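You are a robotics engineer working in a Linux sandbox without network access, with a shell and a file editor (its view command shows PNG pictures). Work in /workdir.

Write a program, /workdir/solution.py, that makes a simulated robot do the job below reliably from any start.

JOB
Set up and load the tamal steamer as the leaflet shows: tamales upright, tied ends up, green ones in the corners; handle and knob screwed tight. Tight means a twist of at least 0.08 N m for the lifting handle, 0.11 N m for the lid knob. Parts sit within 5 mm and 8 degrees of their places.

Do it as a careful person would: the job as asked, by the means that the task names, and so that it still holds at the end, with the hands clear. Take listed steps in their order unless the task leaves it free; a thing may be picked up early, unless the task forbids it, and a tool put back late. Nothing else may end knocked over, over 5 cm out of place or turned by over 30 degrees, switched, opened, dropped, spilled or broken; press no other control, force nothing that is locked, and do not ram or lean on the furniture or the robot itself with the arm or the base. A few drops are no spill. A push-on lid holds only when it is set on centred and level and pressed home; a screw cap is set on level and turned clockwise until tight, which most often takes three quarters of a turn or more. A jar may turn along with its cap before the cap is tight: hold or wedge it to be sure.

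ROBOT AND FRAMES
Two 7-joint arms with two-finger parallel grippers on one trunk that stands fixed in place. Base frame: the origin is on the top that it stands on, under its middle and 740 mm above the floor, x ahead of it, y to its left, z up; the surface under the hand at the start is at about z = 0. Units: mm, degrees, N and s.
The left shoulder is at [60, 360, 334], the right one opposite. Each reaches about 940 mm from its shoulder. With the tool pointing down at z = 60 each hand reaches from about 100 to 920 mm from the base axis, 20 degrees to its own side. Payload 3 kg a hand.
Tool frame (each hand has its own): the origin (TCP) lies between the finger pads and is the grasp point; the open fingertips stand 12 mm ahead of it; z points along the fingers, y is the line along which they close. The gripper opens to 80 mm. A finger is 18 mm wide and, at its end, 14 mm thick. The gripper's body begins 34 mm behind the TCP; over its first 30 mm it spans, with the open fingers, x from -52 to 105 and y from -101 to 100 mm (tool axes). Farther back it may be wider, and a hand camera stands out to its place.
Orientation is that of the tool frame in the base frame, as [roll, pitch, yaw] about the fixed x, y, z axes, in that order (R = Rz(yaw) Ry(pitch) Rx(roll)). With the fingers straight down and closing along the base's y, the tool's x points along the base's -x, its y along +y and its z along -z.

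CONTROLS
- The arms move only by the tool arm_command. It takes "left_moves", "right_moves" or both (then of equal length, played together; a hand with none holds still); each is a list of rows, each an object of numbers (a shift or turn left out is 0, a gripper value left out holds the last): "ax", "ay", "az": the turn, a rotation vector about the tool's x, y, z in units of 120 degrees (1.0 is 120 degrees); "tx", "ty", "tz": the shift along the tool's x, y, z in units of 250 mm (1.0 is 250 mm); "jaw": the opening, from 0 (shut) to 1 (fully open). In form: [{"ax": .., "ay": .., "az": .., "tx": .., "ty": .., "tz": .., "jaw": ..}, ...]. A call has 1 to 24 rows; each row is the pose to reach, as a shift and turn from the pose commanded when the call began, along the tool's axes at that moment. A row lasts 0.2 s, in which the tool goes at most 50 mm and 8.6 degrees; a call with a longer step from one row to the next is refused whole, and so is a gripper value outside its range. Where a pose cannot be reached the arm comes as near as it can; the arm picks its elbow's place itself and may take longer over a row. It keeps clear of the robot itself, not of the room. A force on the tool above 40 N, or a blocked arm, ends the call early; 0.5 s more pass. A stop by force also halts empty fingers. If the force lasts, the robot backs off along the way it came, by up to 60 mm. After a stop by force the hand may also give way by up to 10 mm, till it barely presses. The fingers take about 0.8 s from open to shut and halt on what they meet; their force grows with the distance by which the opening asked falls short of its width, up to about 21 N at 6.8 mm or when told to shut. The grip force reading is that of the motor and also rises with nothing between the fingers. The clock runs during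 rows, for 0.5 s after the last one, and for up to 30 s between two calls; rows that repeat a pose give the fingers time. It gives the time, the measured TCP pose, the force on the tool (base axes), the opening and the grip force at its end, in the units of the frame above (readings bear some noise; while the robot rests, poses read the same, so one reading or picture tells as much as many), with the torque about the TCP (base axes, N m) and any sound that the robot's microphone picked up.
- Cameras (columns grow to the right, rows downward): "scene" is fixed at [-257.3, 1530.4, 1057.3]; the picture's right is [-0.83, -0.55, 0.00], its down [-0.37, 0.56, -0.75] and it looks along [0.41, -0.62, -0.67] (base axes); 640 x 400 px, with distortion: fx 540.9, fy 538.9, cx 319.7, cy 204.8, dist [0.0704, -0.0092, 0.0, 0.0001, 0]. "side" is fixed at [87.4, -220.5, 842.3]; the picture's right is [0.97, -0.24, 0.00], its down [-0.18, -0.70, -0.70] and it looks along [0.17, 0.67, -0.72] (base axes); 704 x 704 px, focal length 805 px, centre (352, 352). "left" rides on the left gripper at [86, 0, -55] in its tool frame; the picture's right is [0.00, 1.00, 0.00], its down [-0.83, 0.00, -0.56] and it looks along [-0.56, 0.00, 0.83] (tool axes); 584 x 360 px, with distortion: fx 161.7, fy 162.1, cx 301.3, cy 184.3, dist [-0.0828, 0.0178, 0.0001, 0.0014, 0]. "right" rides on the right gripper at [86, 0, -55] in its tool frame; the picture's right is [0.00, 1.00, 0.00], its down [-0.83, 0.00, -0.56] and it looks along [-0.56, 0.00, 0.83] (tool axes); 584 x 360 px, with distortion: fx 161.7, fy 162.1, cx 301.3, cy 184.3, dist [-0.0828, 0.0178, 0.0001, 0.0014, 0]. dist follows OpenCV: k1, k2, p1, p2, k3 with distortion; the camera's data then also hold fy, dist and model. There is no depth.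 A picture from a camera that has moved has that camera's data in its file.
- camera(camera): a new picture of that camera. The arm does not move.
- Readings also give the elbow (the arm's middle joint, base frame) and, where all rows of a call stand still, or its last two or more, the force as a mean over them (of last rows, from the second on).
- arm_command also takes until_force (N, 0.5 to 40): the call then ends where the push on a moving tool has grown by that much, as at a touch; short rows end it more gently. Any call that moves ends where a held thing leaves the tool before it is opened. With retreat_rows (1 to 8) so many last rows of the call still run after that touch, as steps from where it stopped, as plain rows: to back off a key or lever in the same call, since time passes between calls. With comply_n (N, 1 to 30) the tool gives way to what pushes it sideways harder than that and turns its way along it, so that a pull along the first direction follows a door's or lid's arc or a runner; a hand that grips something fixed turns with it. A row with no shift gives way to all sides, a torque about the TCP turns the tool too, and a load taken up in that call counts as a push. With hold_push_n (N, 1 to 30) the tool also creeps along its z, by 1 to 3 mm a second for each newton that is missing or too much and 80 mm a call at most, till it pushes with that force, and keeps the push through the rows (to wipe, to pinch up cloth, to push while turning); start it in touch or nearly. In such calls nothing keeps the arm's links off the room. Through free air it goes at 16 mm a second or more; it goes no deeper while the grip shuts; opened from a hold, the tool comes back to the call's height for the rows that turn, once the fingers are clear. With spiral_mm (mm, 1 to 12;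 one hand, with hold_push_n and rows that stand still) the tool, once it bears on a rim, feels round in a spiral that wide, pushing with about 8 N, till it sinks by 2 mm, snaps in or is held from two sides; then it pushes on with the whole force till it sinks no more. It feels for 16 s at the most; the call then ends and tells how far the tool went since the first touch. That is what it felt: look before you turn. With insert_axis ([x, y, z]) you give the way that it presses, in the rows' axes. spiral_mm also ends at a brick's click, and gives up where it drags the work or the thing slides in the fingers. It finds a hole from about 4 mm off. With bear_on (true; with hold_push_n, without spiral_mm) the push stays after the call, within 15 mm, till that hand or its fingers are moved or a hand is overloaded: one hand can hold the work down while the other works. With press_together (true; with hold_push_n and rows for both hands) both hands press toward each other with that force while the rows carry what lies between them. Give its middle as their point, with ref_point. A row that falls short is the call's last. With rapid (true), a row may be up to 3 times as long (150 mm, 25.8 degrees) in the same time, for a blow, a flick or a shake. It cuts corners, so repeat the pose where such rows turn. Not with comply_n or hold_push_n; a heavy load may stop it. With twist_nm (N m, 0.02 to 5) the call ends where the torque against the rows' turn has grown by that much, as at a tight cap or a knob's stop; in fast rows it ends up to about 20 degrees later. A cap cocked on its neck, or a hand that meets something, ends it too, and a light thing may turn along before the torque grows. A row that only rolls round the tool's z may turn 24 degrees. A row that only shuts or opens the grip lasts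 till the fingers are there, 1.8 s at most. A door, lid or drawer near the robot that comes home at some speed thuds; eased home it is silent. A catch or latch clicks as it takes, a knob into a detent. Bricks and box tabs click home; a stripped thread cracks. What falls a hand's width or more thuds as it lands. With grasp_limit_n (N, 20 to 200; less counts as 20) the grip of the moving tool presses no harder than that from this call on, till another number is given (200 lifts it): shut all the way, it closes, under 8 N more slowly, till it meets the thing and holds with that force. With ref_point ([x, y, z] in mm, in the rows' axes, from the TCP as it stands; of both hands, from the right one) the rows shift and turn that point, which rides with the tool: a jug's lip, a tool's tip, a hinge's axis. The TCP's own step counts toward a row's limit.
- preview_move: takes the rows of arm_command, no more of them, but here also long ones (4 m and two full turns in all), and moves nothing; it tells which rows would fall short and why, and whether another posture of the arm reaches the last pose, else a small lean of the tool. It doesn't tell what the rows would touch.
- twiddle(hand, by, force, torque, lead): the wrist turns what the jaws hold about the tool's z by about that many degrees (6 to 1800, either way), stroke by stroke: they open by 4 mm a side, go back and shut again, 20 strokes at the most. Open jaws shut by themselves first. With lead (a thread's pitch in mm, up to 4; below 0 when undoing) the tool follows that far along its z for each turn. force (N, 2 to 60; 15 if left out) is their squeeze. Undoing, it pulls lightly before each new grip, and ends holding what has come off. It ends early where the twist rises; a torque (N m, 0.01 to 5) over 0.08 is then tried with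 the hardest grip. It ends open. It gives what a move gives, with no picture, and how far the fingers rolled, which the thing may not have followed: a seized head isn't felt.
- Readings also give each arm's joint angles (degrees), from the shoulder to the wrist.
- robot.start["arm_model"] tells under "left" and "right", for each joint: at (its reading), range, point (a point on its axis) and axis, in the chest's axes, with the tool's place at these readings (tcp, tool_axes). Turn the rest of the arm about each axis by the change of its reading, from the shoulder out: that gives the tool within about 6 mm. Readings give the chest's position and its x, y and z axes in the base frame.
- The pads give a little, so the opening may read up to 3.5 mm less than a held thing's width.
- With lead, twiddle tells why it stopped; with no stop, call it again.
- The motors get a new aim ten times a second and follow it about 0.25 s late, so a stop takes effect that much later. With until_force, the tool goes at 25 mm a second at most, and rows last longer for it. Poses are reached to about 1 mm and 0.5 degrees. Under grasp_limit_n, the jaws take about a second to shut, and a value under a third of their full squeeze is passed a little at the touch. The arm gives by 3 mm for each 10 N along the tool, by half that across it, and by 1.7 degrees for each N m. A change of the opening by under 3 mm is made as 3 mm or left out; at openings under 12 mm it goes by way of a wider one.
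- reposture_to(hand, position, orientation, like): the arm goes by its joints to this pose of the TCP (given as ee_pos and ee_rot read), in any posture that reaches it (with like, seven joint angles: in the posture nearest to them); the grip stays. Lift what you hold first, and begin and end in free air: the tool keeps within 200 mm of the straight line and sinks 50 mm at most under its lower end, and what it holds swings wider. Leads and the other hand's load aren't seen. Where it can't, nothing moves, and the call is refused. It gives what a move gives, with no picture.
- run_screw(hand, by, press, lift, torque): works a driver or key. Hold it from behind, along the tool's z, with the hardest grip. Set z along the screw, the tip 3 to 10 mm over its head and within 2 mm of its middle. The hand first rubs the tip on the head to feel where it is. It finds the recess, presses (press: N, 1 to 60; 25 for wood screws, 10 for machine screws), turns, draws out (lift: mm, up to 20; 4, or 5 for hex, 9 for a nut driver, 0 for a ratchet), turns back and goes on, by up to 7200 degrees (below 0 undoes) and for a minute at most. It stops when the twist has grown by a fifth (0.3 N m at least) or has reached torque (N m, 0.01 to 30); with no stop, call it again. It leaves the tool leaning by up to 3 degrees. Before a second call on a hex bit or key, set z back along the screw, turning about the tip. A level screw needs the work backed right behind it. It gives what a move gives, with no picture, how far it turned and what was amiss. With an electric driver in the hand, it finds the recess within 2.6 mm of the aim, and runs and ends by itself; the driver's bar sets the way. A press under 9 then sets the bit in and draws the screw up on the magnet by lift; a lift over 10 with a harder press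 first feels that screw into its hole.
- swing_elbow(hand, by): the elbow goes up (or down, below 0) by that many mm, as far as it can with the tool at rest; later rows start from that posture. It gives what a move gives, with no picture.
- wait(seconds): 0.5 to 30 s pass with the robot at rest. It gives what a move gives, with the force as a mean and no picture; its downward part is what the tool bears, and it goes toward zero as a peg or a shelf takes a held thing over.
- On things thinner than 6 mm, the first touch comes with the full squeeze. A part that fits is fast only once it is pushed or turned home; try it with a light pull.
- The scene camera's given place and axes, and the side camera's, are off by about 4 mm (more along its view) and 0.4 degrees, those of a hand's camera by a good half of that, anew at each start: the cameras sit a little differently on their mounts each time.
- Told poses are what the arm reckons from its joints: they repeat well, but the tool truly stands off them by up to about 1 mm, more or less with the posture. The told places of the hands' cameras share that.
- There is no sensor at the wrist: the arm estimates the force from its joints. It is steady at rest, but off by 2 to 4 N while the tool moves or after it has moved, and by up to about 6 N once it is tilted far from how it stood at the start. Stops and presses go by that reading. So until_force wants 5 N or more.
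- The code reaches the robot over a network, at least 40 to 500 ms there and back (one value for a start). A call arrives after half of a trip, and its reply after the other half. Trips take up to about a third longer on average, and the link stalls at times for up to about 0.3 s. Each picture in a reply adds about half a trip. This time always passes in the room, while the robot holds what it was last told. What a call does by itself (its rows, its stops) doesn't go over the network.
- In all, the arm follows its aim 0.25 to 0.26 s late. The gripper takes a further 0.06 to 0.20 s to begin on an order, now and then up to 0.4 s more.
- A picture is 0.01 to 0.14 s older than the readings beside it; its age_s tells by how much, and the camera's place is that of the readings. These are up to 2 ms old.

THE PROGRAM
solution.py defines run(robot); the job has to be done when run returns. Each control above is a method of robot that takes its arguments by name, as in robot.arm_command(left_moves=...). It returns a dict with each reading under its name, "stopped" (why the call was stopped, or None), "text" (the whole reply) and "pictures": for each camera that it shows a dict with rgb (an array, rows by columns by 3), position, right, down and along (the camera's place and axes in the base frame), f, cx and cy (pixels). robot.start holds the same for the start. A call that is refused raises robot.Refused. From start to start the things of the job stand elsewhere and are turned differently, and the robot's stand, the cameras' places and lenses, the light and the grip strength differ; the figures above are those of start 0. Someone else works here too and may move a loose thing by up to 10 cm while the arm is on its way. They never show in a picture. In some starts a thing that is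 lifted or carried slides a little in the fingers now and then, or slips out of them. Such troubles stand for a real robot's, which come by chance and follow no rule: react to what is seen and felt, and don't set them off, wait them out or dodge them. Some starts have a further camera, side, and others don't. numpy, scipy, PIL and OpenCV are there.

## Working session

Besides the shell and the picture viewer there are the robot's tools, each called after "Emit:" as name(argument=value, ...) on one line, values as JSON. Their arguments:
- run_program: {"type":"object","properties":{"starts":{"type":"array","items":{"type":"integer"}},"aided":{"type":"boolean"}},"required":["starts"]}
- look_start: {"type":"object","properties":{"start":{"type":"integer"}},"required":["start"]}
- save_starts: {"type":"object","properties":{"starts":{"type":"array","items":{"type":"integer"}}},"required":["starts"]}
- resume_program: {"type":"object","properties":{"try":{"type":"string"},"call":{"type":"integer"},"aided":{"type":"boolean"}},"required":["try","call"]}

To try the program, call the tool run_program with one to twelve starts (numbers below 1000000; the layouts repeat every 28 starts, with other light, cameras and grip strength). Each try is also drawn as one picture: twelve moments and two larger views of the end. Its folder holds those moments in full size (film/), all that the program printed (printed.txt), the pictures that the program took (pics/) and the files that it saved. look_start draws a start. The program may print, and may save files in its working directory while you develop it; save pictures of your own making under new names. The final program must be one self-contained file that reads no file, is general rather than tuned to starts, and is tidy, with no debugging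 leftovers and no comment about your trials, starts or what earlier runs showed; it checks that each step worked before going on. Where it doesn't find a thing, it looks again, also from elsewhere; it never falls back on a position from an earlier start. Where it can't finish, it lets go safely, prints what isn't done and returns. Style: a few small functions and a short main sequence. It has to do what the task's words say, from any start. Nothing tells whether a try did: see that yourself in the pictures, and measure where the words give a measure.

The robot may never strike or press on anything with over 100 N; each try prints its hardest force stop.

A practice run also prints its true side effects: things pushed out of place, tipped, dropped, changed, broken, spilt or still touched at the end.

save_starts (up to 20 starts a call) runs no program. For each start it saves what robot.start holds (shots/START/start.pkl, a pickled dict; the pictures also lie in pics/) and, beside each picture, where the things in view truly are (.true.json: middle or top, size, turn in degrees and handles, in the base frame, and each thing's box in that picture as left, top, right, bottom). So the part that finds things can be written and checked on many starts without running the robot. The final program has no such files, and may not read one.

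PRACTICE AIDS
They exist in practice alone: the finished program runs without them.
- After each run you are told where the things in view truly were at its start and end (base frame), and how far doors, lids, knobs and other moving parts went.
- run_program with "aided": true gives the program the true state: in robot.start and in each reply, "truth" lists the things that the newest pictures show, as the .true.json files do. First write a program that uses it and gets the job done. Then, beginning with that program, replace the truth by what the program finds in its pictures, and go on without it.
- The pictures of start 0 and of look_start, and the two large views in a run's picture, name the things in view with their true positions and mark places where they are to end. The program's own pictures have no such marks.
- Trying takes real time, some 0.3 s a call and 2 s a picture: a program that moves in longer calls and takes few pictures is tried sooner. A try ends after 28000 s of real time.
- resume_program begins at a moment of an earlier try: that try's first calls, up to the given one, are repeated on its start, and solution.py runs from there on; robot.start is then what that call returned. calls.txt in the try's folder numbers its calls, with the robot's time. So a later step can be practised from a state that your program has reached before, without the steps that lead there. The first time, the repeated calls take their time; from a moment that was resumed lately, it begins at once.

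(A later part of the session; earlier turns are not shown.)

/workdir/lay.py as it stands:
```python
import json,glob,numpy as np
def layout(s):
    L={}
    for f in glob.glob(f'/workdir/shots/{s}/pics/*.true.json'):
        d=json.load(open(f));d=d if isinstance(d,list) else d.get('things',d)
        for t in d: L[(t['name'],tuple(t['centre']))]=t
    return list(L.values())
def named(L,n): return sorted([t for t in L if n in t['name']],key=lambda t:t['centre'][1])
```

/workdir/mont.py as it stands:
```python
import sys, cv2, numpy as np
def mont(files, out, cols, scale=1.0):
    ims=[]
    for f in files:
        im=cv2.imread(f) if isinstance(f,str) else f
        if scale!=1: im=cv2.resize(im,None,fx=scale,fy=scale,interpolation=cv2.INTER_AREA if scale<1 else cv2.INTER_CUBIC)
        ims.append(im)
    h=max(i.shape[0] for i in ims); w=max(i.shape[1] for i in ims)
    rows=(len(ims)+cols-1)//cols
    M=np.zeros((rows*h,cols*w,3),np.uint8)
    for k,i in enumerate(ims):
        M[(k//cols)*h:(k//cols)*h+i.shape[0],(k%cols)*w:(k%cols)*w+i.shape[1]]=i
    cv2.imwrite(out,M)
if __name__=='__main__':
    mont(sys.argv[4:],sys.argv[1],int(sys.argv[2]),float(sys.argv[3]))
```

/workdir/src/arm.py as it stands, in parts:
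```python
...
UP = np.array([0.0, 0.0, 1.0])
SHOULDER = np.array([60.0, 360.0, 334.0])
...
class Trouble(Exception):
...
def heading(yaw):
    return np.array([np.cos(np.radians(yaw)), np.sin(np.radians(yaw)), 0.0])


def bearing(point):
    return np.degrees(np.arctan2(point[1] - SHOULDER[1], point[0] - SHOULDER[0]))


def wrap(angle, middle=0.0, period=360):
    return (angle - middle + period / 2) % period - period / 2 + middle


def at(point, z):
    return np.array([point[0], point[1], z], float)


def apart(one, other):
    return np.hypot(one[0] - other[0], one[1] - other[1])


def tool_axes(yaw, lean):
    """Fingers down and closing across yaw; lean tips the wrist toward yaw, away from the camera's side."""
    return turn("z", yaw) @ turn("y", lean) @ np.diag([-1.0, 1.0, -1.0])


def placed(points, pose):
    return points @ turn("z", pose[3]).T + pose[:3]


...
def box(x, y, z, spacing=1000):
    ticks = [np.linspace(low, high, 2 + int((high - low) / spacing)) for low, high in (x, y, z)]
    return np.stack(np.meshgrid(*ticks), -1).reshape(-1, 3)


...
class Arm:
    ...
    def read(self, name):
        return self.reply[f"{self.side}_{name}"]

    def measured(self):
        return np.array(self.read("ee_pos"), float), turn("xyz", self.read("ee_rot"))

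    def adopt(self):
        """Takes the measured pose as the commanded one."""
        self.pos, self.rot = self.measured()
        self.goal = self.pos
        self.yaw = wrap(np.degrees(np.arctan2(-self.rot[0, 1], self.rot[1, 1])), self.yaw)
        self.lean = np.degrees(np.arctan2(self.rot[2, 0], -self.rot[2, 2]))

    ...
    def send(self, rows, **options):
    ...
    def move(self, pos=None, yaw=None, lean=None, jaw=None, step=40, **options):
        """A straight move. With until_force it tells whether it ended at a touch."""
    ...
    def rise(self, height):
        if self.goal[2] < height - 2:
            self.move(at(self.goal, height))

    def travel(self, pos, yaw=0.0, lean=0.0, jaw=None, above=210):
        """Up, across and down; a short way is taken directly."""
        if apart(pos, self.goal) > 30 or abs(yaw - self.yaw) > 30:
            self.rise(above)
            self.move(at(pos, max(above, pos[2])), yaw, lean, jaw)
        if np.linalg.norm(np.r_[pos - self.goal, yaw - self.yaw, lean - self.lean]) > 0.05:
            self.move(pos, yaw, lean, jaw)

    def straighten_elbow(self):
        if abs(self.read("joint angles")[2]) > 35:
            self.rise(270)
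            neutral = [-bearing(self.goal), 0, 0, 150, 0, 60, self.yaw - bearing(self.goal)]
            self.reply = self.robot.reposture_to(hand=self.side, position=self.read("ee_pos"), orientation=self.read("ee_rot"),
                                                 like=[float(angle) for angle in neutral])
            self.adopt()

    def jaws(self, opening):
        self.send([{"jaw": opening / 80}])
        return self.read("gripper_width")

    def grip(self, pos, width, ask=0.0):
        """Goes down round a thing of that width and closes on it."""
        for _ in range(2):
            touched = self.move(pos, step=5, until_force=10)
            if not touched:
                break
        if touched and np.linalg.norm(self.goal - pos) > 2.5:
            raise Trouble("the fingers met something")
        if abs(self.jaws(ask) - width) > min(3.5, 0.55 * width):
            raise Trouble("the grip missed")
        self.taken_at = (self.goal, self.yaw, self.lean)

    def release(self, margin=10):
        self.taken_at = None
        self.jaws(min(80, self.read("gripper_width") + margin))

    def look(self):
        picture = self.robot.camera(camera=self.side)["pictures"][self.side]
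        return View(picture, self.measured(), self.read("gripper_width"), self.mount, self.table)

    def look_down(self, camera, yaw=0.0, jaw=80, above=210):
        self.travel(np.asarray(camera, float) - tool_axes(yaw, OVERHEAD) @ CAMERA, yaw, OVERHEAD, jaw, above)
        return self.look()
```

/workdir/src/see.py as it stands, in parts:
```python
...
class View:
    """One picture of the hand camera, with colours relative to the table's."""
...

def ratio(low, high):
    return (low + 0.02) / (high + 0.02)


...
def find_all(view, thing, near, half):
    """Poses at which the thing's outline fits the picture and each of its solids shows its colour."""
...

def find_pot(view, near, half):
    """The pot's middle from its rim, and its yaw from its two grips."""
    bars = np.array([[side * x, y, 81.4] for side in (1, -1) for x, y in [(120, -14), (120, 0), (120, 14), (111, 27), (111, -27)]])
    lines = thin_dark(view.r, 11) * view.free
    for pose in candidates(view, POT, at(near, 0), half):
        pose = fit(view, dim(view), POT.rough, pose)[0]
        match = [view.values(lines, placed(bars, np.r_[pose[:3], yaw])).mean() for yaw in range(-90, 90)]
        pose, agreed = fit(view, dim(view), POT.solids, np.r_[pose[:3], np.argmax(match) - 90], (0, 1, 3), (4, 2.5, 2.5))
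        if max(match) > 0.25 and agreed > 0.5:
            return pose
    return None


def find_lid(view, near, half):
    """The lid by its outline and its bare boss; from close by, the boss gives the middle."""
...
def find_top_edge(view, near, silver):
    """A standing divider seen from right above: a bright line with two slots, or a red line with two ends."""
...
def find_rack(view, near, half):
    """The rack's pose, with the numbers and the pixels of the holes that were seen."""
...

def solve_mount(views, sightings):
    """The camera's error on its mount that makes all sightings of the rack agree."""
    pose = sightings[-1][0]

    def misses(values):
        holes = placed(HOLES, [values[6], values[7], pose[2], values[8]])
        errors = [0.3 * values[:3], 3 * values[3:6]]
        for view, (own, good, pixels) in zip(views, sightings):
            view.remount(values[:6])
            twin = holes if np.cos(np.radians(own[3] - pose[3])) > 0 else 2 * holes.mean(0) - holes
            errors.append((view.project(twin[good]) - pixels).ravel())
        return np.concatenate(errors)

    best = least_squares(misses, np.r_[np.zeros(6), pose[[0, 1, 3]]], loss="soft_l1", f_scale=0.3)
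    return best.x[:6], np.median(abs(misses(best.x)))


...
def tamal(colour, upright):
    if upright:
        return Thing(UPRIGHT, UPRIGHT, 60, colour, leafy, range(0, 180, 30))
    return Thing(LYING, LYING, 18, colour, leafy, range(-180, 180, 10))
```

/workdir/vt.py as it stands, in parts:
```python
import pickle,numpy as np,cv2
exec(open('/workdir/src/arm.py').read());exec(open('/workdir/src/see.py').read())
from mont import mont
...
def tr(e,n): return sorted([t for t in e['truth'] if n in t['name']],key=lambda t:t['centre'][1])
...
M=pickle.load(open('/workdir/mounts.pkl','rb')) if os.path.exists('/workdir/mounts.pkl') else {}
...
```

```bash
cd /workdir && ls -t v | head -50; cat lf.py | head -30; python3 t6.py
```

```text
a.png
b.png
panels.npy
from geo import *
from scipy.optimize import minimize
d='runs/003_start0/pics/'
P=[loadpic(d+f'{n:03d}_left.png') for n in (3,5,8,10,13,15)]
def pl(x):
    x0,t,yw=x
    ex=np.array([np.sin(yw),-np.cos(yw),0]);n=np.array([np.cos(yw),np.sin(yw),0]);up=n*np.sin(t)+np.array([0,0,np.cos(t)])
    return np.array([x0,580,130]),ex,-up
def cost(x):
    o,ex,ey=pl(x);c=0
    for a,b in((3,4),(4,5),(0,1),(1,2),(1,4)):
        A=plane(P[a],o+ey*(30 if a>2 else -20),ex,ey,300,80,1.0).mean(2);B=plane(P[b],o+ey*(30 if a>2 else -20),ex,ey,300,80,1.0).mean(2)
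        A=cv2.GaussianBlur(A,(0,0),1)-cv2.GaussianBlur(A,(0,0),8);B=cv2.GaussianBlur(B,(0,0),1)-cv2.GaussianBlur(B,(0,0),8)
        c-=np.corrcoef(A.ravel(),B.ravel())[0,1]
    return c
best=min(((cost((x,np.radians(t),0)),x,t) for x in range(590,640,3) for t in (25,30,35,40)))
r=minimize(cost,[best[1],np.radians(best[2]),0],method='Nelder-Mead',options=dict(initial_simplex=np.array([best[1],np.radians(best[2]),0])+np.r_[np.zeros((1,3)),np.diag([2,.03,.02])]))
print(best,r.x,np.degrees(r.x[1:]),r.fun)
o,ex,ey=pl(r.x);print(o,ex,ey)
save('v/a.png',plane(P[4],o,ex,ey,480,340,0.5))
== 0
 pot A [0.8, -0.9, 0.1] pot pot90 [0.3, 0.2, -0.3] pot pot0 [0.3, 0.7, 0.3] pot pot-90 [0.5, 0.3, -0.3] lid B [-0.4, -0.2, 0.0] lid lid [-0.7, 0.6, 0.0]
 handle B [1.1, 0.4, 0.0] handle handle [1.0, 0.4, 0.0] handle stand [0.8, 0.6, 0.0] stand B [342.7 784.9   0.   -0.1] stand stand [340.5 786.6   0.    0.2]
 knob A None knob small [147.2 647.8] knob knob [147. 648.] knob stand [148.1 648.4]
 edge [340.  735.4   0.1] edge [338.4 700.9   0.3] edge [340.8 768.4   0.2] edge [329.4 803.1  -0.1]
  A banana 4 [[0.6, 0.7, 0.2], [0.1, 0.5, 0.1], [0.7, 0.2, 0.3], [1.2, 1.3, -0.4]]
  A corn 3 [[0.7, -0.5, 0.4], [0.9, 0.3, -0.5], [1.8, 0.9, -0.5]]
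  board banana 3 [[0.0, 0.8, 0.3], [0.4, 0.9, 0.2], [0.8, 2.2, 0.4]]
  board corn 3 [[0.2, 0.2, 0.4], [1.1, 0.9, -0.0], [0.9, 1.3, 0.1]]
  time 3.4
== 6
 pot A [0.8, -1.8, 0.4] pot pot90 [0.9, -0.4, -0.3] pot pot0 [1.4, -0.4, 0.1] pot pot-90 [1.2, -0.5, 0.2] lid B [-0.1, -0.2, 0.0] lid lid [0.4, 0.1, 0.0]
 handle B [1.0, -0.7, 0.0] handle handle None handle stand [1.5, -1.0, 0.0] stand B [339.4 783.8   0.    0.1] stand stand [341.4 785.1   0.    0.3]
 knob A [174.9 691.2] knob small [176.1 691.7] knob knob [175.6 692. ] knob stand [176.7 691.4]
 edge [340.7 733.8   0.1] edge [339.1 699.9  -0.2] edge [340.8 767.5   0.3] edge [329.3 802.1  -0.2]
  A banana 4 [[1.1, -1.0, -0.2], [1.2, -1.3, -0.8], [1.2, -0.6, -0.2], [1.0, -0.5, -0.6]]
  A corn 4 [[2.0, -1.7, 0.1], [1.7, -1.1, -0.3], [0.8, -1.5, 0.2], [0.6, -1.2, -0.0]]
  board banana 4 [[1.0, -0.7, 0.0], [0.8, -0.9, -0.2], [0.9, -0.1, -0.2], [0.6, -0.1, -0.6]]
  board corn 4 [[1.3, -1.4, 0.5], [1.2, -0.4, -0.1], [0.4, -0.7, -0.4], [0.2, -0.4, -0.6]]
  time 3.3
== 9
 pot A [-2.2, -0.4, -0.4] lid B [-0.7, 1.8, 0.0]
 handle B [0.7, 0.4, 0.0] handle handle None handle stand [-0.3, -0.6, 0.0] stand B [342.  785.5   0.   -0. ] stand stand [339.5 785.6   0.    0.5]
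 knob A [173.6 599.6] knob small [162.3 619.9] knob knob [161.7 620. ] knob stand [163.1 619.5]
 edge [339.5 735.    0.8] edge [337.5 700.6   0.1] edge [339.4 767.7   0.5] edge [338.4 803.1   0.3]
  A banana 4 [[-0.7, 0.6, 1.0], [-1.2, 0.4, 0.8], [-1.5, 1.0, 1.0], [-1.8, 1.1, 0.0]]
  A corn 4 [[-0.8, -0.5, -0.7], [-1.6, 0.0, 1.4], [-1.5, 0.6, 1.0], [-2.3, 0.1, 0.3]]
  time 2.2
== 12
 pot A [0.8, -0.6, 0.1] lid B [-0.4, -1.2, -0.0]
 handle B [0.6, -0.8, 0.0] handle handle None handle stand [1.3, -1.0, 0.0] stand B [342.4 783.4   0.   -0.2] stand stand [342.3 784.8   0.    0.1]
 knob A [122.8 601.5] knob small [107.9 619.2] knob knob [109.9 619.6] knob stand [109.1 619. ]
 edge [341.5 733.4   0.2] edge [340.6 699.3   0.3] edge [342.6 766.9   0.3] edge [330.9 801.5  -0.3]
  A banana 4 [[0.8, -1.1, 0.0], [-0.0, -1.1, -0.2], [0.4, 0.1, -0.2], [0.3, -0.2, -1.1]]
  A corn 4 [[-0.2, -0.4, -0.3], [0.8, -1.3, -0.8], [0.3, -1.0, -0.8], [1.0, 0.1, -0.9]]
  time 2.2
== 16
 pot A [2.2, -2.5, 0.1] lid B [-2.0, 0.0, 0.0]
 handle B [-0.1, -0.1, 0.0] handle handle None handle stand [0.9, -0.7, 0.0] stand B [341.3 784.4   0.    0.1] stand stand [340.9 785.4   0.    0.2]
 knob A [ 97.  620.5] knob small [ 96.8 621.6] knob knob [ 95.7 621.9] knob stand [ 98.1 622.1]
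 edge [340.8 733.9   0.3] edge [337.9 700.    0.2] edge [340.8 767.4   0.1] edge [329.5 801.9  -0.1]
  A banana 3 [[0.7, -1.2, -0.1], [1.2, -1.1, 0.1], [0.2, -0.3, -0.3]]
  A corn 4 [[1.4, -0.2, 0.5], [1.5, -1.6, -0.3], [1.3, -1.6, -1.0], [0.3, -1.6, -0.2]]
  time 2.2
== 19
 pot A [1.7, -2.8, -0.5] pot pot90 [-0.1, 0.1, -0.2] pot pot0 [0.3, 0.2, -0.4] pot pot-90 [0.4, -0.2, -0.1] lid B [-0.6, -1.1, 0.0] lid lid [0.5, 0.3, 0.0]
 handle B [0.2, 0.3, 0.0] handle handle [1.0, 0.0, 0.0] handle stand [0.6, 0.5, 0.0] stand B [340.4 835.6   0.   -0. ] stand stand [340.8 835.8   0.    0. ]
 knob A None knob small [214.6 731.6] knob knob [215.1 732.6] knob stand [214.8 732.7]
 edge [340.5 784.8   0.2] edge [339.1 750.1  -0.1] edge [340.9 817.5   0. ] edge [340.3 852.   -0.3]
  A banana 3 [[0.7, -1.5, 0.2], [0.2, -0.7, 0.2], [0.2, -0.8, -0.5]]
  A corn 4 [[0.4, -1.4, -0.1], [0.1, -1.0, 0.3], [0.4, -0.4, 0.1], [1.0, -0.8, 0.1]]
  board banana 3 [[1.2, -0.4, 0.1], [1.4, -0.6, 0.3], [0.9, 0.3, 0.1]]
  board corn 4 [[1.0, -0.5, 0.1], [0.8, -0.1, 0.6], [1.2, 0.2, -0.2], [1.9, -0.8, -0.5]]
  time 3.3
== 22
 pot A [-0.5, -2.3, -0.2] pot pot90 [-1.0, 0.1, -0.2] pot pot0 [-0.9, 0.7, -0.1] pot pot-90 [-0.4, 0.4, -0.4] lid B [-1.7, -1.1, 0.0] lid lid [-1.5, 0.3, 0.0]
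 handle B [-0.7, -0.3, 0.0] handle handle [-0.7, 0.2, 0.0] handle stand [-0.6, -0.4, 0.0] stand B [340.9 784.3   0.   -0.1] stand stand [339.4 785.6   0.    0.2]
 knob A None knob small [135.3 683.7] knob knob [135.1 684. ] knob stand [135.9 683.5]
 edge [338.5 734.3   0.3] edge [337.1 700.3  -0.1] edge [339.3 767.3   0.1] edge [339.7 802.5  -0.1]
  A banana 4 [[-0.5, -0.6, 0.2], [-0.5, -1.0, 0.1], [-1.1, -0.0, 0.2], [-1.4, -0.2, -0.4]]
  A corn 4 [[0.4, -0.7, -0.5], [-0.1, -1.8, -0.5], [-0.2, -1.5, -0.4], [-0.5, -0.6, -0.6]]
  board banana 3 [[-0.6, -0.3, -0.1], [-0.5, -0.4, 0.2], [-1.2, 0.6, -0.3]]
  board corn 4 [[-0.3, -0.1, -0.1], [-0.3, -1.1, -0.5], [-1.0, -0.2, -0.9], [-0.1, -0.1, -1.2]]
  time 3.4
== 30
 pot A [0.5, -3.1, 0.1] lid B [-1.9, 0.7, 0.0]
 handle B [-1.0, 1.8, 0.0] handle handle [0.1, 0.8, 0.0] stand B [347.8 785.6   0.   -0.5]
 knob A [105.  609.1] knob small [104.5 609.5]
  A banana 4 [[-1.0, -0.6, -0.7], [-1.5, -0.7, -0.7], [-1.8, -0.1, -0.8], [-1.3, 0.5, -2.1]]
  A corn 4 [[-1.5, 1.1, -0.9], [-0.6, 0.3, 0.1], [-0.6, 0.5, -0.8], [-0.8, 0.7, -1.6]]
  time 1.7
```

View /workdir/start0/pics/000_side.png

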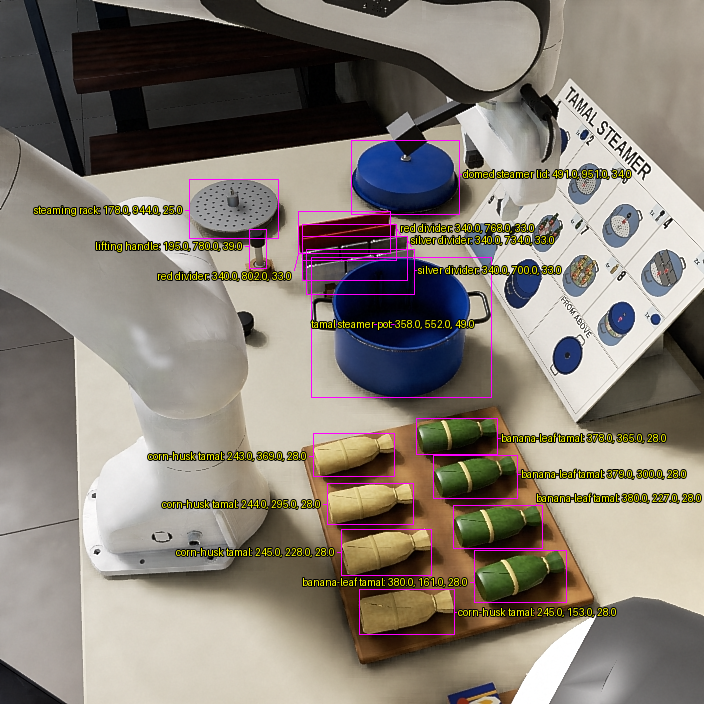

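```bash
cd /workdir && cat > c1.py <<'EOF'
from vt import *
from lay import *
HAND=np.vstack([box((-32,32),(-101,101),(-100,-34),12),box((-52,-32),(-20,20),(-90,-38),12),box((69,116),(-21,21),(-86,-43),12)])
def clearance(pot,pos,yaw,lean):
    P=pos+HAND@tool_axes(yaw,lean).T
    posts=[(pot[:2],95,98),((pot[:3]+98*heading(pot[3]))[:2],34,85),((pot[:3]-98*heading(pot[3]))[:2],34,85),(SHOULDER[:2],90,400)]
    return [np.hypot(np.maximum(np.linalg.norm(P[:,:2]-c,axis=1)-r,0),np.maximum(P[:,2]-t,0)).min() for c,r,t in posts]
def reach(pos,yaw,lean): return np.linalg.norm(pos-213*tool_axes(yaw,lean)[:,2]-SHOULDER)
for s in range(28):
    L=layout(s);p=named(L,'pot')[0];pot=np.r_[p['centre'][:2],0,p['yaw']+90];o=[]
    for n,lean in (('banana',30),('corn',40)):
        T=named(L,n)
        for k,t in enumerate(T):
            w=t['yaw']+90;g=at(np.array(t['centre'])+41*heading(w),31)
            c=min(clearance(pot,g,w,lean));r=reach(g,w,lean)
            if c<10 or r<320:
                best=[]
                for dy in (-30,-45,-60):
                    f=g+27*heading(w+90);tcp=at(f-47*heading(w+dy+90),34)
                    best.append('%d/%d'%(min(clearance(pot,tcp,w+dy,lean)),reach(tcp,w+dy,lean)))
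                o.append('%s%d/%d w%d c%d r%d %s'%(n[0],k+1,len(T),w,c,r,best))
    print(s,' | '.join(o))
EOF
python3 c1.py
```

```text
0 b4/4 w-3 c8 r480 ['43/444', '40/420', '31/394'] | c4/4 w3 c0 r387 ['22/357', '24/335', '14/309']
1 c4/4 w-4 c0 r410 ['9/371', '19/346', '27/317']
2 c4/4 w6 c0 r381 ['0/346', '0/322', '0/295']
3 c4/4 w1 c0 r416 ['7/382', '13/358', '24/330']
4 c4/4 w-8 c0 r410 ['14/371', '27/345', '28/316']
5 c4/4 w-12 c0 r403 ['20/357', '31/330', '18/299']
6 
7 c4/4 w5 c0 r364 ['1/334', '5/313', '0/288']
8 b4/4 w7 c0 r485 ['17/459', '29/438', '27/413'] | c4/4 w13 c0 r389 ['30/374', '33/357', '36/335']
9 c4/4 w-7 c0 r373 ['31/329', '8/303', '0/274']
10 b4/4 w14 c0 r449 ['24/426', '35/406', '33/382'] | c4/4 w20 c0 r354 ['27/344', '12/330', '4/311']
11 
12 c4/4 w-13 c0 r429 ['29/381', '40/353', '46/321']
13 c4/4 w-6 c0 r378 ['15/337', '18/312', '0/283']
14 c4/4 w3 c0 r401 ['4/372', '14/350', '26/324']
15 c4/4 w-5 c0 r366 ['21/329', '14/305', '0/278']
16 b4/4 w9 c0 r457 ['15/431', '26/410', '29/386'] | c4/4 w15 c0 r363 ['31/348', '17/332', '14/311']
17 c4/4 w-2 c0 r414 ['4/381', '13/358', '25/330']
18 c4/4 w-1 c0 r394 ['5/358', '15/334', '13/306']
19 c4/4 w-1 c0 r408 ['24/369', '35/343', '26/314']
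20 c4/4 w6 c0 r384 ['26/360', '33/341', '26/317']
21 c4/4 w8 c0 r408 ['2/384', '12/363', '25/338']
22 c4/4 w4 c0 r381 ['0/347', '0/324', '2/297']
23 c4/4 w-12 c0 r429 ['30/380', '43/352', '36/320']
24 c4/4 w-9 c0 r408 ['29/367', '40/341', '24/311']
25 c4/4 w-7 c5 r372 ['32/334', '18/310', '0/283']
26 c4/4 w7 c0 r389 ['21/363', '28/342', '25/317']
27 b4/4 w-7 c2 r455 ['38/415', '31/390', '23/363'] | c4/4 w-1 c0 r365 ['2/328', '4/304', '0/277']
```

```bash
cd /workdir && cat > c2.py <<'EOF'
exec(open('c1.py').read().split('for s in range')[0])
import itertools
cases=[]
for s in range(28):
    L=layout(s);p=named(L,'pot')[0];pot=np.r_[p['centre'][:2],0,p['yaw']+90]
    t=named(L,'corn')[-1];w=t['yaw']+90;cases.append((s,pot,np.r_[t['centre'][:2],14,w]))
opts=list(itertools.product((41,15),(-20,-35,-50,-65,-80),(20,30,40,50)))
R=np.zeros((28,len(opts)));RR=R.copy()
for s,pot,t in cases:
    for k,(a,dy,lean) in enumerate(opts):
        w=t[3];f=t[:3]+a*heading(w)+(27 if a>30 else 33)*heading(w+90);tcp=at(f-47*heading(w+dy+90),34)
        R[s,k]=min(clearance(pot,tcp,w+dy,lean));RR[s,k]=reach(tcp,w+dy,lean)
for k,o in enumerate(opts): print(o,'minclr %d'%R[:,k].min(),'minreach %d'%RR[:,k].min(),int((R[:,k]>=10).sum()))
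for s in (1,2,3,7,14,17,18,21,22,27):
    sc=np.where(RR[s]>310,R[s],-1);k=np.argsort(-sc)[:3];print(s,cases[s][1].round(),cases[s][2].round(),[(opts[j],int(R[s,j]),int(RR[s,j])) for j in k])
EOF
python3 c2.py
```

```text
(41, -20, 20) minclr 0 minreach 270 10
(41, -20, 30) minclr 0 minreach 306 16
(41, -20, 40) minclr 0 minreach 341 17
(41, -20, 50) minclr 0 minreach 376 18
(41, -35, 20) minclr 0 minreach 253 14
(41, -35, 30) minclr 0 minreach 286 16
(41, -35, 40) minclr 0 minreach 320 19
(41, -35, 50) minclr 0 minreach 353 24
(41, -50, 20) minclr 0 minreach 234 12
(41, -50, 30) minclr 0 minreach 263 17
(41, -50, 40) minclr 0 minreach 294 19
(41, -50, 50) minclr 4 minreach 324 23
(41, -65, 20) minclr 0 minreach 213 12
(41, -65, 30) minclr 0 minreach 238 14
(41, -65, 40) minclr 0 minreach 264 17
(41, -65, 50) minclr 0 minreach 293 20
(41, -80, 20) minclr 0 minreach 194 4
(41, -80, 30) minclr 0 minreach 212 10
(41, -80, 40) minclr 0 minreach 233 11
(41, -80, 50) minclr 0 minreach 260 13
(15, -20, 20) minclr 0 minreach 246 2
(15, -20, 30) minclr 0 minreach 282 7
(15, -20, 40) minclr 0 minreach 317 11
(15, -20, 50) minclr 0 minreach 352 15
(15, -35, 20) minclr 0 minreach 229 3
(15, -35, 30) minclr 0 minreach 262 6
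(15, -35, 40) minclr 0 minreach 296 13
(15, -35, 50) minclr 0 minreach 330 20
(15, -50, 20) minclr 0 minreach 210 4
(15, -50, 30) minclr 0 minreach 240 7
(15, -50, 40) minclr 0 minreach 270 13
(15, -50, 50) minclr 0 minreach 302 17
(15, -65, 20) minclr 0 minreach 190 2
(15, -65, 30) minclr 0 minreach 215 5
(15, -65, 40) minclr 0 minreach 242 6
(15, -65, 50) minclr 0 minreach 271 6
(15, -80, 20) minclr 0 minreach 172 1
(15, -80, 30) minclr 0 minreach 190 2
(15, -80, 40) minclr 0 minreach 212 2
(15, -80, 50) minclr 0 minreach 240 2
1 [337. 556.   0.   1.] [268. 381.  14.  -4.] [((41, -50, 50), 30, 367), ((41, -65, 50), 25, 335), ((41, -50, 40), 23, 336)]
2 [303. 570.   0.  -4.] [233. 401.  14.   6.] [((41, -50, 50), 8, 345), ((15, -50, 50), 2, 322), ((41, -50, 40), 2, 313)]
3 [356. 555.   0.   2.] [274. 378.  14.   1.] [((41, -65, 50), 35, 349), ((41, -65, 40), 28, 320), ((41, -50, 50), 23, 380)]
7 [299. 551.   0.   1.] [218. 377.  14.   5.] [((41, -50, 50), 14, 338), ((15, -35, 50), 7, 338), ((41, -35, 50), 5, 361)]
14 [307. 540.   0.   1.] [259. 363.  14.   3.] [((41, -65, 50), 28, 345), ((41, -50, 50), 25, 374), ((41, -65, 40), 22, 315)]
17 [338. 531.   0.  -4.] [272. 359.  14.  -2.] [((41, -65, 50), 35, 350), ((41, -65, 40), 30, 320), ((41, -50, 50), 24, 380)]
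18 [306. 556.   0.   8.] [251. 382.  14.  -1.] [((41, -50, 50), 27, 357), ((41, -50, 40), 19, 325), ((41, -35, 50), 14, 383)]
21 [291. 535.   0.   1.] [267. 359.  14.   8.] [((41, -65, 50), 38, 360), ((41, -65, 40), 30, 329), ((41, -50, 50), 24, 388)]
22 [286. 547.   0.  -1.] [235. 389.  14.   4.] [((41, -50, 50), 4, 347), ((41, -20, 30), 0, 325), ((41, -20, 50), 0, 394)]
27 [335. 550.   0.  -1.] [219. 392.  14.  -1.] [((15, -35, 50), 11, 330), ((41, -50, 50), 7, 327), ((41, -35, 50), 3, 353)]
```

```bash
cd /workdir && cat > src/job.py <<'EOF'
# Finding and fetching

VANTAGES = [((330, 800, 400), -90), ((400, 300, 360), 0), ((290, 680, 340), 0), ((430, 560, 400), 0), ((420, 880, 400), 0)]
HAND = np.vstack([box((-32, 32), (-101, 101), (-100, -34), 12), box((-52, -32), (-20, 20), (-90, -38), 12),
                  box((69, 116), (-21, 21), (-86, -43), 12)])
BOARD, RACK_TOP, RACK_SEAT, LID_SEAT = 14.0, 20.2, 24.4, 90.0


def seek(arm, finder, level, first):
    for camera, yaw in VANTAGES[first:] + VANTAGES[:first]:
        pose = finder(arm.look_down(camera, yaw), at(camera, level), 330)
        if pose is not None:
            return pose
    raise Trouble("it is nowhere to be seen")


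def close_in(arm, finder, pose, hover):
    """Looks from the hovering pose until the thing stays where it was last seen."""
    for _ in range(4):
        arm.travel(*hover(pose))
        last, pose = pose, finder(arm.look(), pose, 110)
        if pose is None:
            raise Trouble("it was lost from sight")
        if apart(last, pose) < 3:
            return pose
    raise Trouble("it does not stay still")


def take(arm, pos, width, yaw, lean=0.0):
    arm.travel(pos + 25 * UP, yaw, lean, jaw=min(80, width + 22))
    arm.grip(pos, width)


def seat(arm, pos, yaw, clear, slack, shifts=((0, 0),), lean=0.0):
    """Lowers what is held from `clear` above pos; where it catches, it tries again a little aside."""
    for along, across in shifts:
        aim = pos + along * heading(yaw) + across * heading(yaw + 90)
        arm.travel(aim + clear * UP, yaw, lean)
        arm.lower(aim, step=2.5, force=6)
        if arm.goal[2] < pos[2] + slack:
            return
        arm.rise(pos[2] + clear)
    raise Trouble("it does not go into its place")


def inspect(arm, site, height=270):
    """Looks into the pot and notes where it stands now."""
    view = arm.look_down(at(site.pot, height) + [0, 15, 0], 90)
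    arm.straighten_elbow()
    pot = find_pot(view, site.pot, 110)
    if pot is None:
        raise Trouble("the pot was lost from sight")
    site.pot = pot
    return view


def twist_felt(arm, **options):
    """The mean torque about the tool while it turns clockwise by small steps."""
    readings = []
    for _ in range(6):
        arm.send([{"az": 2 / 120}, {"az": 4 / 120}], **options)
        readings.append(arm.read("torque")[2])
    return np.mean(readings)


def screw_tight(arm, width, torque):
    """Turns what is held clockwise under a light press, stroke by stroke, until it resists with that torque."""
    centre, start = arm.goal, bearing(arm.goal) + 90
    for _ in range(12):
        stopped = arm.send([{"az": 15 * k / 120} for k in range(1, 16)], hold_push_n=10, twist_nm=0.15)
        held = twist_felt(arm, hold_push_n=10) if stopped else None
        arm.send([{"tz": -3 / 250}])
        arm.release()
        free = twist_felt(arm) if stopped else None
        arm.adopt(start - 130)
        note("stroke", stopped, held, free, arm.goal, arm.yaw)
        if stopped and held - free > torque:
            return
        arm.move(at(centre, arm.goal[2] + 0.3), start, 0)
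        if abs(arm.jaws(0) - width) > 3.5:
            raise Trouble("the grip missed")
    raise Trouble("it does not get tight")


# The steps. Each one looks first whether it is done already, so that it can be repeated.

def calibrate(arm, site):
    """Measures the table's colour and the camera's true place on the hand, with the rack's holes as a pattern."""
    arm.table = table_colour(arm.look_down(*VANTAGES[0]))
    rack = close_in(arm, rack_pose, seek(arm, rack_pose, RACK_TOP, 0), lambda pose: (at(pose, 105), -90, 0, 80))
    views = [arm.look_down(at(rack, 215), 0)]
    for yaw in (-90, 90, 0):
        arm.travel(at(rack, 105), yaw, above=105)
        views.append(arm.look())
    sightings = [find_rack(view, rack, 30) for view in views]
    mount, miss = solve_mount(views, sightings) if all(sightings) else (None, np.inf)
    note("mount", mount, miss)
    if miss > 0.25:
        raise Trouble("the pictures of the rack do not agree")
    arm.mount, arm.table = mount, table_colour(views[0])
    site.pot = seek(arm, find_pot, 0, 1)


def rack_seated(arm, site):
    view = inspect(arm, site)
    site.rack = rack_pose(view, at(site.pot, RACK_SEAT), 12)
    note("rack in pot", site.rack, site.pot)
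    return site.rack is not None and apart(site.rack, site.pot) < 4


def place_rack(arm, site):
    if rack_seated(arm, site):
        return
    rack = close_in(arm, rack_pose, seek(arm, rack_pose, RACK_TOP, 0), lambda pose: (at(pose, 100), 0, 0, 40))
    take(arm, at(rack, 55), 5.2, 0)
    site.bare = rack
    seat(arm, at(site.pot, 66), 0, 110, 4)
    arm.release(16)
    if not rack_seated(arm, site):
        raise Trouble("the rack does not sit in the pot")


def fit_handle(arm, site):
    handle = close_in(arm, find_handle, seek(arm, find_handle, 0, 0), lambda pose: (at(pose, 115), 90, 0, 50))
    take(arm, at(handle, 68), 23.3, 90)
    seat(arm, at(site.rack, 109), bearing(site.rack) + 90, 18, 7, [(0, 0), (1.5, 0), (-1.5, 0), (0, 1.5), (0, -1.5)])
    screw_tight(arm, 23.3, 0.11)
    inspect(arm, site)


def place_divider(arm, site, silver, side):
    stand = seek(arm, find_stand, 0, 0) if site.stand is None else site.stand
    site.stand = stand
    offset = {(True, -1): -85, (True, 1): -51, (False, -1): -17, (False, 1): 17}[silver, side]
    plate = np.r_[placed(np.array([0, offset, 60.0]), stand), stand[3]]
    plate = find_top_edge(arm.look_down(at(plate, 200), plate[3], 50), plate, silver)
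    note("plate", plate)
    if plate is None:
        raise Trouble("the divider is not in its stand")
    take(arm, at(plate, 66) + 36 * heading(plate[3]), 2.6, plate[3])
    yaw = site.pot[3] + 90 * silver
    place = at(site.pot, 84.5) + side * 23.5 * heading(yaw + 90) + 36 * heading(yaw)
    seat(arm, place, yaw, 70, 3, [(0, 0), (0, 1.2), (0, -1.2), (1.2, 0), (-1.2, 0)])
    arm.release(7)
    inspect(arm, site)


def tuft_grip(pose):
    return at(pose, pose[2] + 17) + 41 * heading(pose[3])


def pinch(arm, pos, yaw, lean):
    """Takes a tamal by its tuft, no harder than it needs."""
    arm.travel(pos + 25 * UP, yaw, lean, jaw=38)
    arm.lower(pos)
    for ask in (18.3, 17.3):
        width = arm.jaws(ask)
        note("pinch", ask, width, arm.read("grip_force"))
        if arm.read("grip_force") > 7:
            break
        arm.jaws(36)
    else:
        width = arm.jaws(16.5)
        note("pinch", 16.5, width, arm.read("grip_force"))
    arm.taken_at = (arm.goal, arm.yaw, arm.lean)


def clearance(pot, pos, yaw, lean):
    """How near the hand comes to the pot and its grips."""
    points = pos + HAND @ tool_axes(yaw, lean).T
    posts = [(pot[:3], 95, 98), (pot[:3] + 98 * heading(pot[3]), 34, 85), (pot[:3] - 98 * heading(pot[3]), 34, 85)]
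    return min(np.hypot(np.maximum(apart(points.T, c) - r, 0), np.maximum(points[:, 2] - top, 0)).min() for c, r, top in posts)


def rake(arm, site, pose):
    """The other hand draws a lying tamal away from the pot."""
    helper, yaw = site.helper, pose[3] - 90
    start = at(pose, pose[2] + 18) + np.clip(275 - pose[0], -5, 55) * heading(pose[3]) - 33 * heading(yaw)
    arm.look_down(*VANTAGES[0])
    helper.travel(at(start, 150), yaw, 20, jaw=30, above=300)
    try:
        helper.lower(start)
        helper.move(start + 60 * heading(yaw), step=6, until_force=10)
        helper.move(helper.goal - 4 * heading(yaw))
    finally:
        park(helper)


def stand_tamal(arm, site, colour):
    """Picks up a lying tamal and stands it on the table beside the board."""
    lean = 30 if colour is green else 40
    finder = partial(find_lying, colour=colour)
    for _ in range(3):
        pose = seek(arm, finder, BOARD, 1)
        if clearance(site.pot, tuft_grip(pose), pose[3], lean) > 8:
            break
        rake(arm, site, pose)
    else:
        raise Trouble("a tamal lies too near the pot")
    pose = close_in(arm, partial(find_nearest, thing=tamal(colour, False)), pose, lambda p: (tuft_grip(p) + 60 * UP, p[3], lean, 60))
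    if site.spot is None:
        site.spot = np.r_[placed(np.array([125, 30, 0]), np.r_[at(pose, 0), pose[3]]), pose[3] - 90]
        note("spot", site.spot)
    pinch(arm, tuft_grip(pose), pose[3], lean)
    arm.rise(170)
    arm.move(at(site.spot, 170), site.spot[3], lean - 90)
    arm.move(at(site.spot, 100))
    arm.move(at(site.spot, 89.5), step=3)
    arm.release(20)
    arm.rise(135)
    arm.move(None, lean=30, jaw=60)


def load_tamal(arm, site, colour, cell, axis):
    stand_tamal(arm, site, colour)
    pose = find_nearest(arm.look(), site.spot, 40, tamal(colour, True))
    note("standing", pose)
    if pose is None:
        raise Trouble("the tamal does not stand")
    pinch(arm, at(pose, 90), site.spot[3], 30)
    place = placed(np.array([*cell, RACK_SEAT + 91.5]), site.pot)
    yaw = wrap(site.pot[3] + axis, bearing(place), 180)
    arm.travel(at(place, 235), yaw, 30, above=235)
    seat(arm, place, yaw, 75, 4, [(0, 0), (2, 0), (-2, 0)], 30)
    arm.release(10)
    inspect(arm, site)


def place_lid(arm, site):
    lid = close_in(arm, find_lid, seek(arm, find_lid, 0, 0), lambda pose: (at(pose, 125), 0, 0, 60))
    take(arm, at(lid, 71.5), 5.2, 0)
    arm.rise(225)
    seat(arm, at(site.pot, 160), 0, 65, 4, [(0, 0), (1.5, 0), (-1.5, 0)])
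    arm.release(16)
    view = arm.look_down(at(site.pot, 330) + [0, 15, 0], 90, above=240)
    site.lid = find_lid(view, at(site.pot, LID_SEAT), 30)
    note("lid", site.lid, site.pot)


def fit_knob(arm, site):
    site.lid = close_in(arm, find_lid, site.lid, lambda pose: (at(pose, 215), 90, 0, 80, 215))
    note("lid", site.lid)
    knob = seek(arm, find_knob, 0, 2)
    if apart(knob, SHOULDER) < 300:
        knob = close_in(arm, find_knob, knob, lambda pose: (at(pose, 85), bearing(pose) + 20, 25, 70))
        take(arm, at(knob, 24), 32.5, bearing(knob) + 20, 25)
        seat(arm, at(site.bare, 24), arm.yaw, 25, 3, lean=25)
        arm.release(16)
        knob = at(site.bare, 0)
    knob = close_in(arm, find_knob, knob, lambda pose: (at(pose, 75), 90, 0, 70))
    take(arm, at(knob, 24), 32.5, 90)
    arm.rise(215)
    seat(arm, at(site.lid, 171), bearing(site.lid) + 90, 20, 8.5, [(0, 0), (1.5, 0), (-1.5, 0), (0, 1.5), (0, -1.5)])
    screw_tight(arm, 32.5, 0.14)
    arm.look_down(at(site.pot, 330) + [0, 15, 0], 90, above=240)


def park(helper):
    helper.travel(np.array([420.0, -360.0, 380.0]), above=380)


def recover(arm):
    """Puts what is still held back where it was taken from, lets go and rises."""
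    if arm.taken_at:
        pos, yaw, lean = arm.taken_at
        arm.travel(pos + 30 * UP, yaw, lean, above=235)
        arm.lower(pos + UP)
    arm.release()
    arm.rise(235)


def attempt(step, arm, site):
    for _ in range(1):
        try:
            step(arm, site)
            return True
        except Trouble as trouble:
            print(f"Trouble: {trouble}")
            recover(arm)
    return False


STEPS = [("finding the parts", calibrate), ("the rack", place_rack), ("the lifting handle", fit_handle),
         *[("a silver divider", partial(place_divider, silver=True, side=side)) for side in (-1, 1)],
         *[("a red divider", partial(place_divider, silver=False, side=side)) for side in (-1, 1)],
         *[("a green tamal", partial(load_tamal, colour=green, cell=(x, y), axis=0)) for x in (-45.5, 45.5) for y in (-45.5, 45.5)],
         *[("a corn tamal", partial(load_tamal, colour=corn, cell=48 * heading(axis)[:2], axis=axis)) for axis in (180, -90, 90, 0)],
         ("the lid", place_lid), ("the knob", fit_knob)]


def run(robot):
    arm = Arm(robot, "left")
    site = SimpleNamespace(helper=Arm(robot, "right"), stand=None, spot=None)
    park(site.helper)
    for number, (name, step) in enumerate(STEPS):
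        if not attempt(step, arm, site):
            print("Not done:", ", ".join(name for name, _ in STEPS[number:]))
            return
    print("The steamer is set up and loaded.")
EOF
python3 - <<'EOF'
import re
a=open('/workdir/src/arm.py').read()
a=a.replace('''    def adopt(self):
        """Takes the measured pose as the commanded one."""
        self.pos, self.rot = self.measured()
        self.goal = self.pos
        self.yaw = wrap(np.degrees(np.arctan2(-self.rot[0, 1], self.rot[1, 1])), self.yaw)''','''    def adopt(self, yaw_near=None):
        """Takes the measured pose as the commanded one."""
        self.pos, self.rot = self.measured()
        self.goal = self.pos
        self.yaw = wrap(np.degrees(np.arctan2(-self.rot[0, 1], self.rot[1, 1])), self.yaw if yaw_near is None else yaw_near)''')
a=a.replace('''        """Goes down round a thing of that width and closes on it."""
        for _ in range(2):
            touched = self.move(pos, step=5, until_force=10)
            if not touched:
                break
        if touched and np.linalg.norm(self.goal - pos) > 2.5:
''','''        """Goes down round a thing of that width and closes on it."""
        self.lower(pos)
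        if np.linalg.norm(self.goal - pos) > 2.5:
''')
a=a.replace('''    def travel(self''','''    def lower(self, pos, step=5, force=10):
        """A move that ends at a touch; a touch counts when it is felt twice."""
        for _ in range(2):
            if not self.move(pos, step=step, until_force=force):
                return

    def travel(self''')
open('/workdir/src/arm.py','w').write(a)
s=open('/workdir/src/see.py').read()
s=s.replace('''def ratio(low, high):''','''def table_colour(view):
    colours = np.asarray(view.picture["rgb"])[view.free > 0]
    low, high = np.percentile(colours.sum(1), (55, 85))
    return np.median(colours[(colours.sum(1) >= low) & (colours.sum(1) <= high)], 0)


def ratio(low, high):''')
s=s.replace('''def find_pot(view''','''def find_nearest(view, near, half, thing):
    return min(find_all(view, thing, near, half), key=lambda pose: apart(pose, near), default=None)


def find_lying(view, near, half, colour):
    """The lying tamal that is farthest to the right."""
    return min(find_all(view, tamal(colour, False), near, half), key=lambda pose: pose[1], default=None)


def find_pot(view''')
s=s.replace('''def solve_mount(''','''def rack_pose(view, near, half):
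    sighting = find_rack(view, near, half)
    return sighting and sighting[0]


def solve_mount(''')
open('/workdir/src/see.py','w').write(s)
EOF
cat > src/dev.py <<'EOF'


# ---- development hook ----
import pickle, traceback
_LOG = []
_T = open("trace.txt", "w")
_ARM = []


def note(*items):
    def f(x):
        if isinstance(x, (np.ndarray, float, np.floating)):
            return str(np.round(x, 2).tolist())
        return str(x)[:110]
    print("   #", *map(f, items), file=_T, flush=True)


_look, _send, _attempt, _run = Arm.look, Arm.send, attempt, run


def _dev_look(self):
    r = self.robot.camera(camera=self.side)
    c = r["pictures"][self.side]
    ok, jpg = cv2.imencode(".png", np.asarray(c["rgb"]))
    _LOG.append(dict(tag=traceback.extract_stack()[-2].name, step=_ARM[-1] if _ARM else "", pic={k: v for k, v in c.items() if k != "rgb"}, png=jpg, truth=r.get("truth"),
                     pos=self.read("ee_pos"), rot=self.read("ee_rot"), width=self.read("gripper_width"), mount=self.mount, table=self.table))
    print("   look", len(_LOG) - 1, file=_T, flush=True)
    return View(c, self.measured(), self.read("gripper_width"), self.mount, self.table)


def _dev_send(self, rows, **options):
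    try:
        return _send(self, rows, **options)
    finally:
        r = self.reply
        extra = [l[:160] for l in r["text"].split("\n") if l.strip() and not l.startswith(("left_", "right_", "chest", "clock"))]
        names = "<".join(f.name for f in traceback.extract_stack()[-2:-6:-1])
        print(f"{r['clock']:6.1f} {self.side[0]} {names} n{len(rows)}", options or "", self.read("ee_pos"), self.read("ee_rot"), "F", self.read("force"), "Tz", self.read("torque")[2],
              "w", self.read("gripper_width"), self.read("grip_force"), "q", [round(q) for q in self.read("joint angles")], extra or "", file=_T, flush=True)


def attempt(step, arm, site):
    name = getattr(step, "__name__", None) or step.func.__name__ + str({k: getattr(v, "__name__", v) for k, v in step.keywords.items()})
    _ARM.append(name)
    print("==", name, file=_T, flush=True)
    return _attempt(step, arm, site)


_print = print


def print(*a, **k):
    _print(*a, **k)
    if "file" not in k:
        _print("!!", *a, file=_T, flush=True)


def run(robot):
    try:
        _run(robot)
    finally:
        pickle.dump(_LOG, open("log.pkl", "wb"))


Arm.look, Arm.send = _dev_look, _dev_send
EOF
cat > build.py <<'EOF'
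import sys,re
parts=[open(f'/workdir/src/{n}.py').read().strip('\n') for n in ('arm','see','job')]
text='\n\n\n'.join(parts)+'\n'
if sys.argv[1:2]==['final']:
    text=''.join(l for l in text.splitlines(True) if not l.strip().startswith('note('))
else:
    text+=open('/workdir/src/dev.py').read()+'\n'+'\n'.join(sys.argv[1:])+'\n'
open('/workdir/solution.py','w').write(text)
compile(text,'solution.py','exec');print(len(text.splitlines()),'lines')
EOF
python3 build.py && python3 - <<'EOF'
import sys;sys.path.insert(0,'/workdir')
from vt import *
for s in (0,6,9,12,16,19,22,30):
    for e,v in views(s,'B'):
        p=rack_pose(v,np.array([330,800,20.2]),330);print(s,p.round(1),tr(e,'rack')[0]['centre'],table_colour(v),M[s][1])
EOF
```

```text
918 lines
0 [179.2 943.3  20.2  69.6] [178.0, 944.0, 25.0] [142. 134. 117.] [172. 166. 152.]
6 [268.9 966.3  20.2 109.7] [268.0, 967.0, 25.0] [180. 170. 162.] [213. 207. 196.]
9 [237.5 915.1  20.2  77. ] [238.0, 915.0, 25.0] [207. 203. 186.] [235. 231. 211.]
12 [182.3 939.2  20.2  85.1] [182.0, 941.0, 25.0] [148. 140. 121.] [176. 170. 151.]
16 [207.9 955.5  20.2  91.6] [209.0, 956.0, 25.0] [129. 117. 102.] [185. 175. 156.]
19 [265.7 978.9  20.2  86. ] [265.0, 979.0, 25.0] [159. 150. 139.] [214. 210. 197.]
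22 [194.1 911.4  20.2  90.5] [195.0, 912.0, 25.0] [146. 142. 131.] [185. 185. 171.]Traceback (most recent call last):
  File "<stdin>", line 5, in <module>
AttributeError: 'NoneType' object has no attribute 'round'
```

```bash
cd /workdir && sed -i '/arm.table = table_colour(arm.look_down(\*VANTAGES\[0\]))/d' src/job.py && python3 build.py
```

```text
917 lines
```

Emit:
run_program(starts=[0], aided=true)

```text
start 0: the program ran to its end; ended at 300 s after 181 calls; force stops 0; side effects: none; picture: runs/023_start0/film.png
truly, at the start (base frame, mm): tamal steamer pot middle [358.0, 552.0, 49.0], turned -101.0 degrees; steaming rack middle [178.0, 944.0, 25.0], turned -111.0 degrees; silver divider middle [340.0, 734.0, 33.0], turned 0.0 degrees; red divider middle [340.0, 802.0, 33.0], turned 0.0 degrees; silver divider middle [340.0, 700.0, 33.0], turned 0.0 degrees; red divider middle [340.0, 768.0, 33.0], turned 0.0 degrees; banana-leaf tamal middle [378.0, 365.0, 28.0], turned -93.0 degrees; banana-leaf tamal middle [379.0, 300.0, 28.0], turned -88.0 degrees; banana-leaf tamal middle [380.0, 227.0, 28.0], turned -91.0 degrees; banana-leaf tamal middle [380.0, 161.0, 28.0], turned -86.0 degrees; corn-husk tamal middle [243.0, 369.0, 28.0], turned -87.0 degrees; corn-husk tamal middle [244.0, 295.0, 28.0], turned -92.0 degrees; corn-husk tamal middle [245.0, 228.0, 28.0], turned -89.0 degrees; corn-husk tamal middle [245.0, 153.0, 28.0], turned -94.0 degrees; domed steamer lid middle [491.0, 951.0, 34.0], turned -107.0 degrees; lifting handle middle [195.0, 780.0, 39.0], turned -90.0 degrees
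truly, at the end (base frame, mm): tamal steamer pot middle [358.0, 552.0, 49.0], turned -101.0 degrees; steaming rack middle [360.0, 554.0, 29.0], turned -103.0 degrees; silver divider middle [340.0, 734.0, 33.0], turned 0.0 degrees; red divider middle [340.0, 802.0, 33.0], turned 0.0 degrees; silver divider middle [340.0, 700.0, 33.0], turned 0.0 degrees; red divider middle [340.0, 768.0, 33.0], turned 0.0 degrees; banana-leaf tamal middle [378.0, 365.0, 28.0], turned -93.0 degrees; banana-leaf tamal middle [379.0, 300.0, 28.0], turned -88.0 degrees; banana-leaf tamal middle [380.0, 227.0, 28.0], turned -91.0 degrees; banana-leaf tamal middle [380.0, 161.0, 28.0], turned -86.0 degrees; corn-husk tamal middle [243.0, 369.0, 28.0], turned -87.0 degrees; corn-husk tamal middle [244.0, 295.0, 28.0], turned -92.0 degrees; corn-husk tamal middle [245.0, 228.0, 28.0], turned -89.0 degrees; corn-husk tamal middle [245.0, 153.0, 28.0], turned -94.0 degrees; domed steamer lid middle [491.0, 951.0, 34.0], turned -107.0 degrees; lifting handle middle [360.0, 554.0, 81.0], turned 51.0 degrees
Trouble: the divider is not in its stand
Not done: a silver divider, a silver divider, a red divider, a red divider, a green tamal, a green tamal, a green tamal, a green tamal, a corn tamal, a corn tamal, a corn tamal, a corn tamal, the lid, the knob
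```

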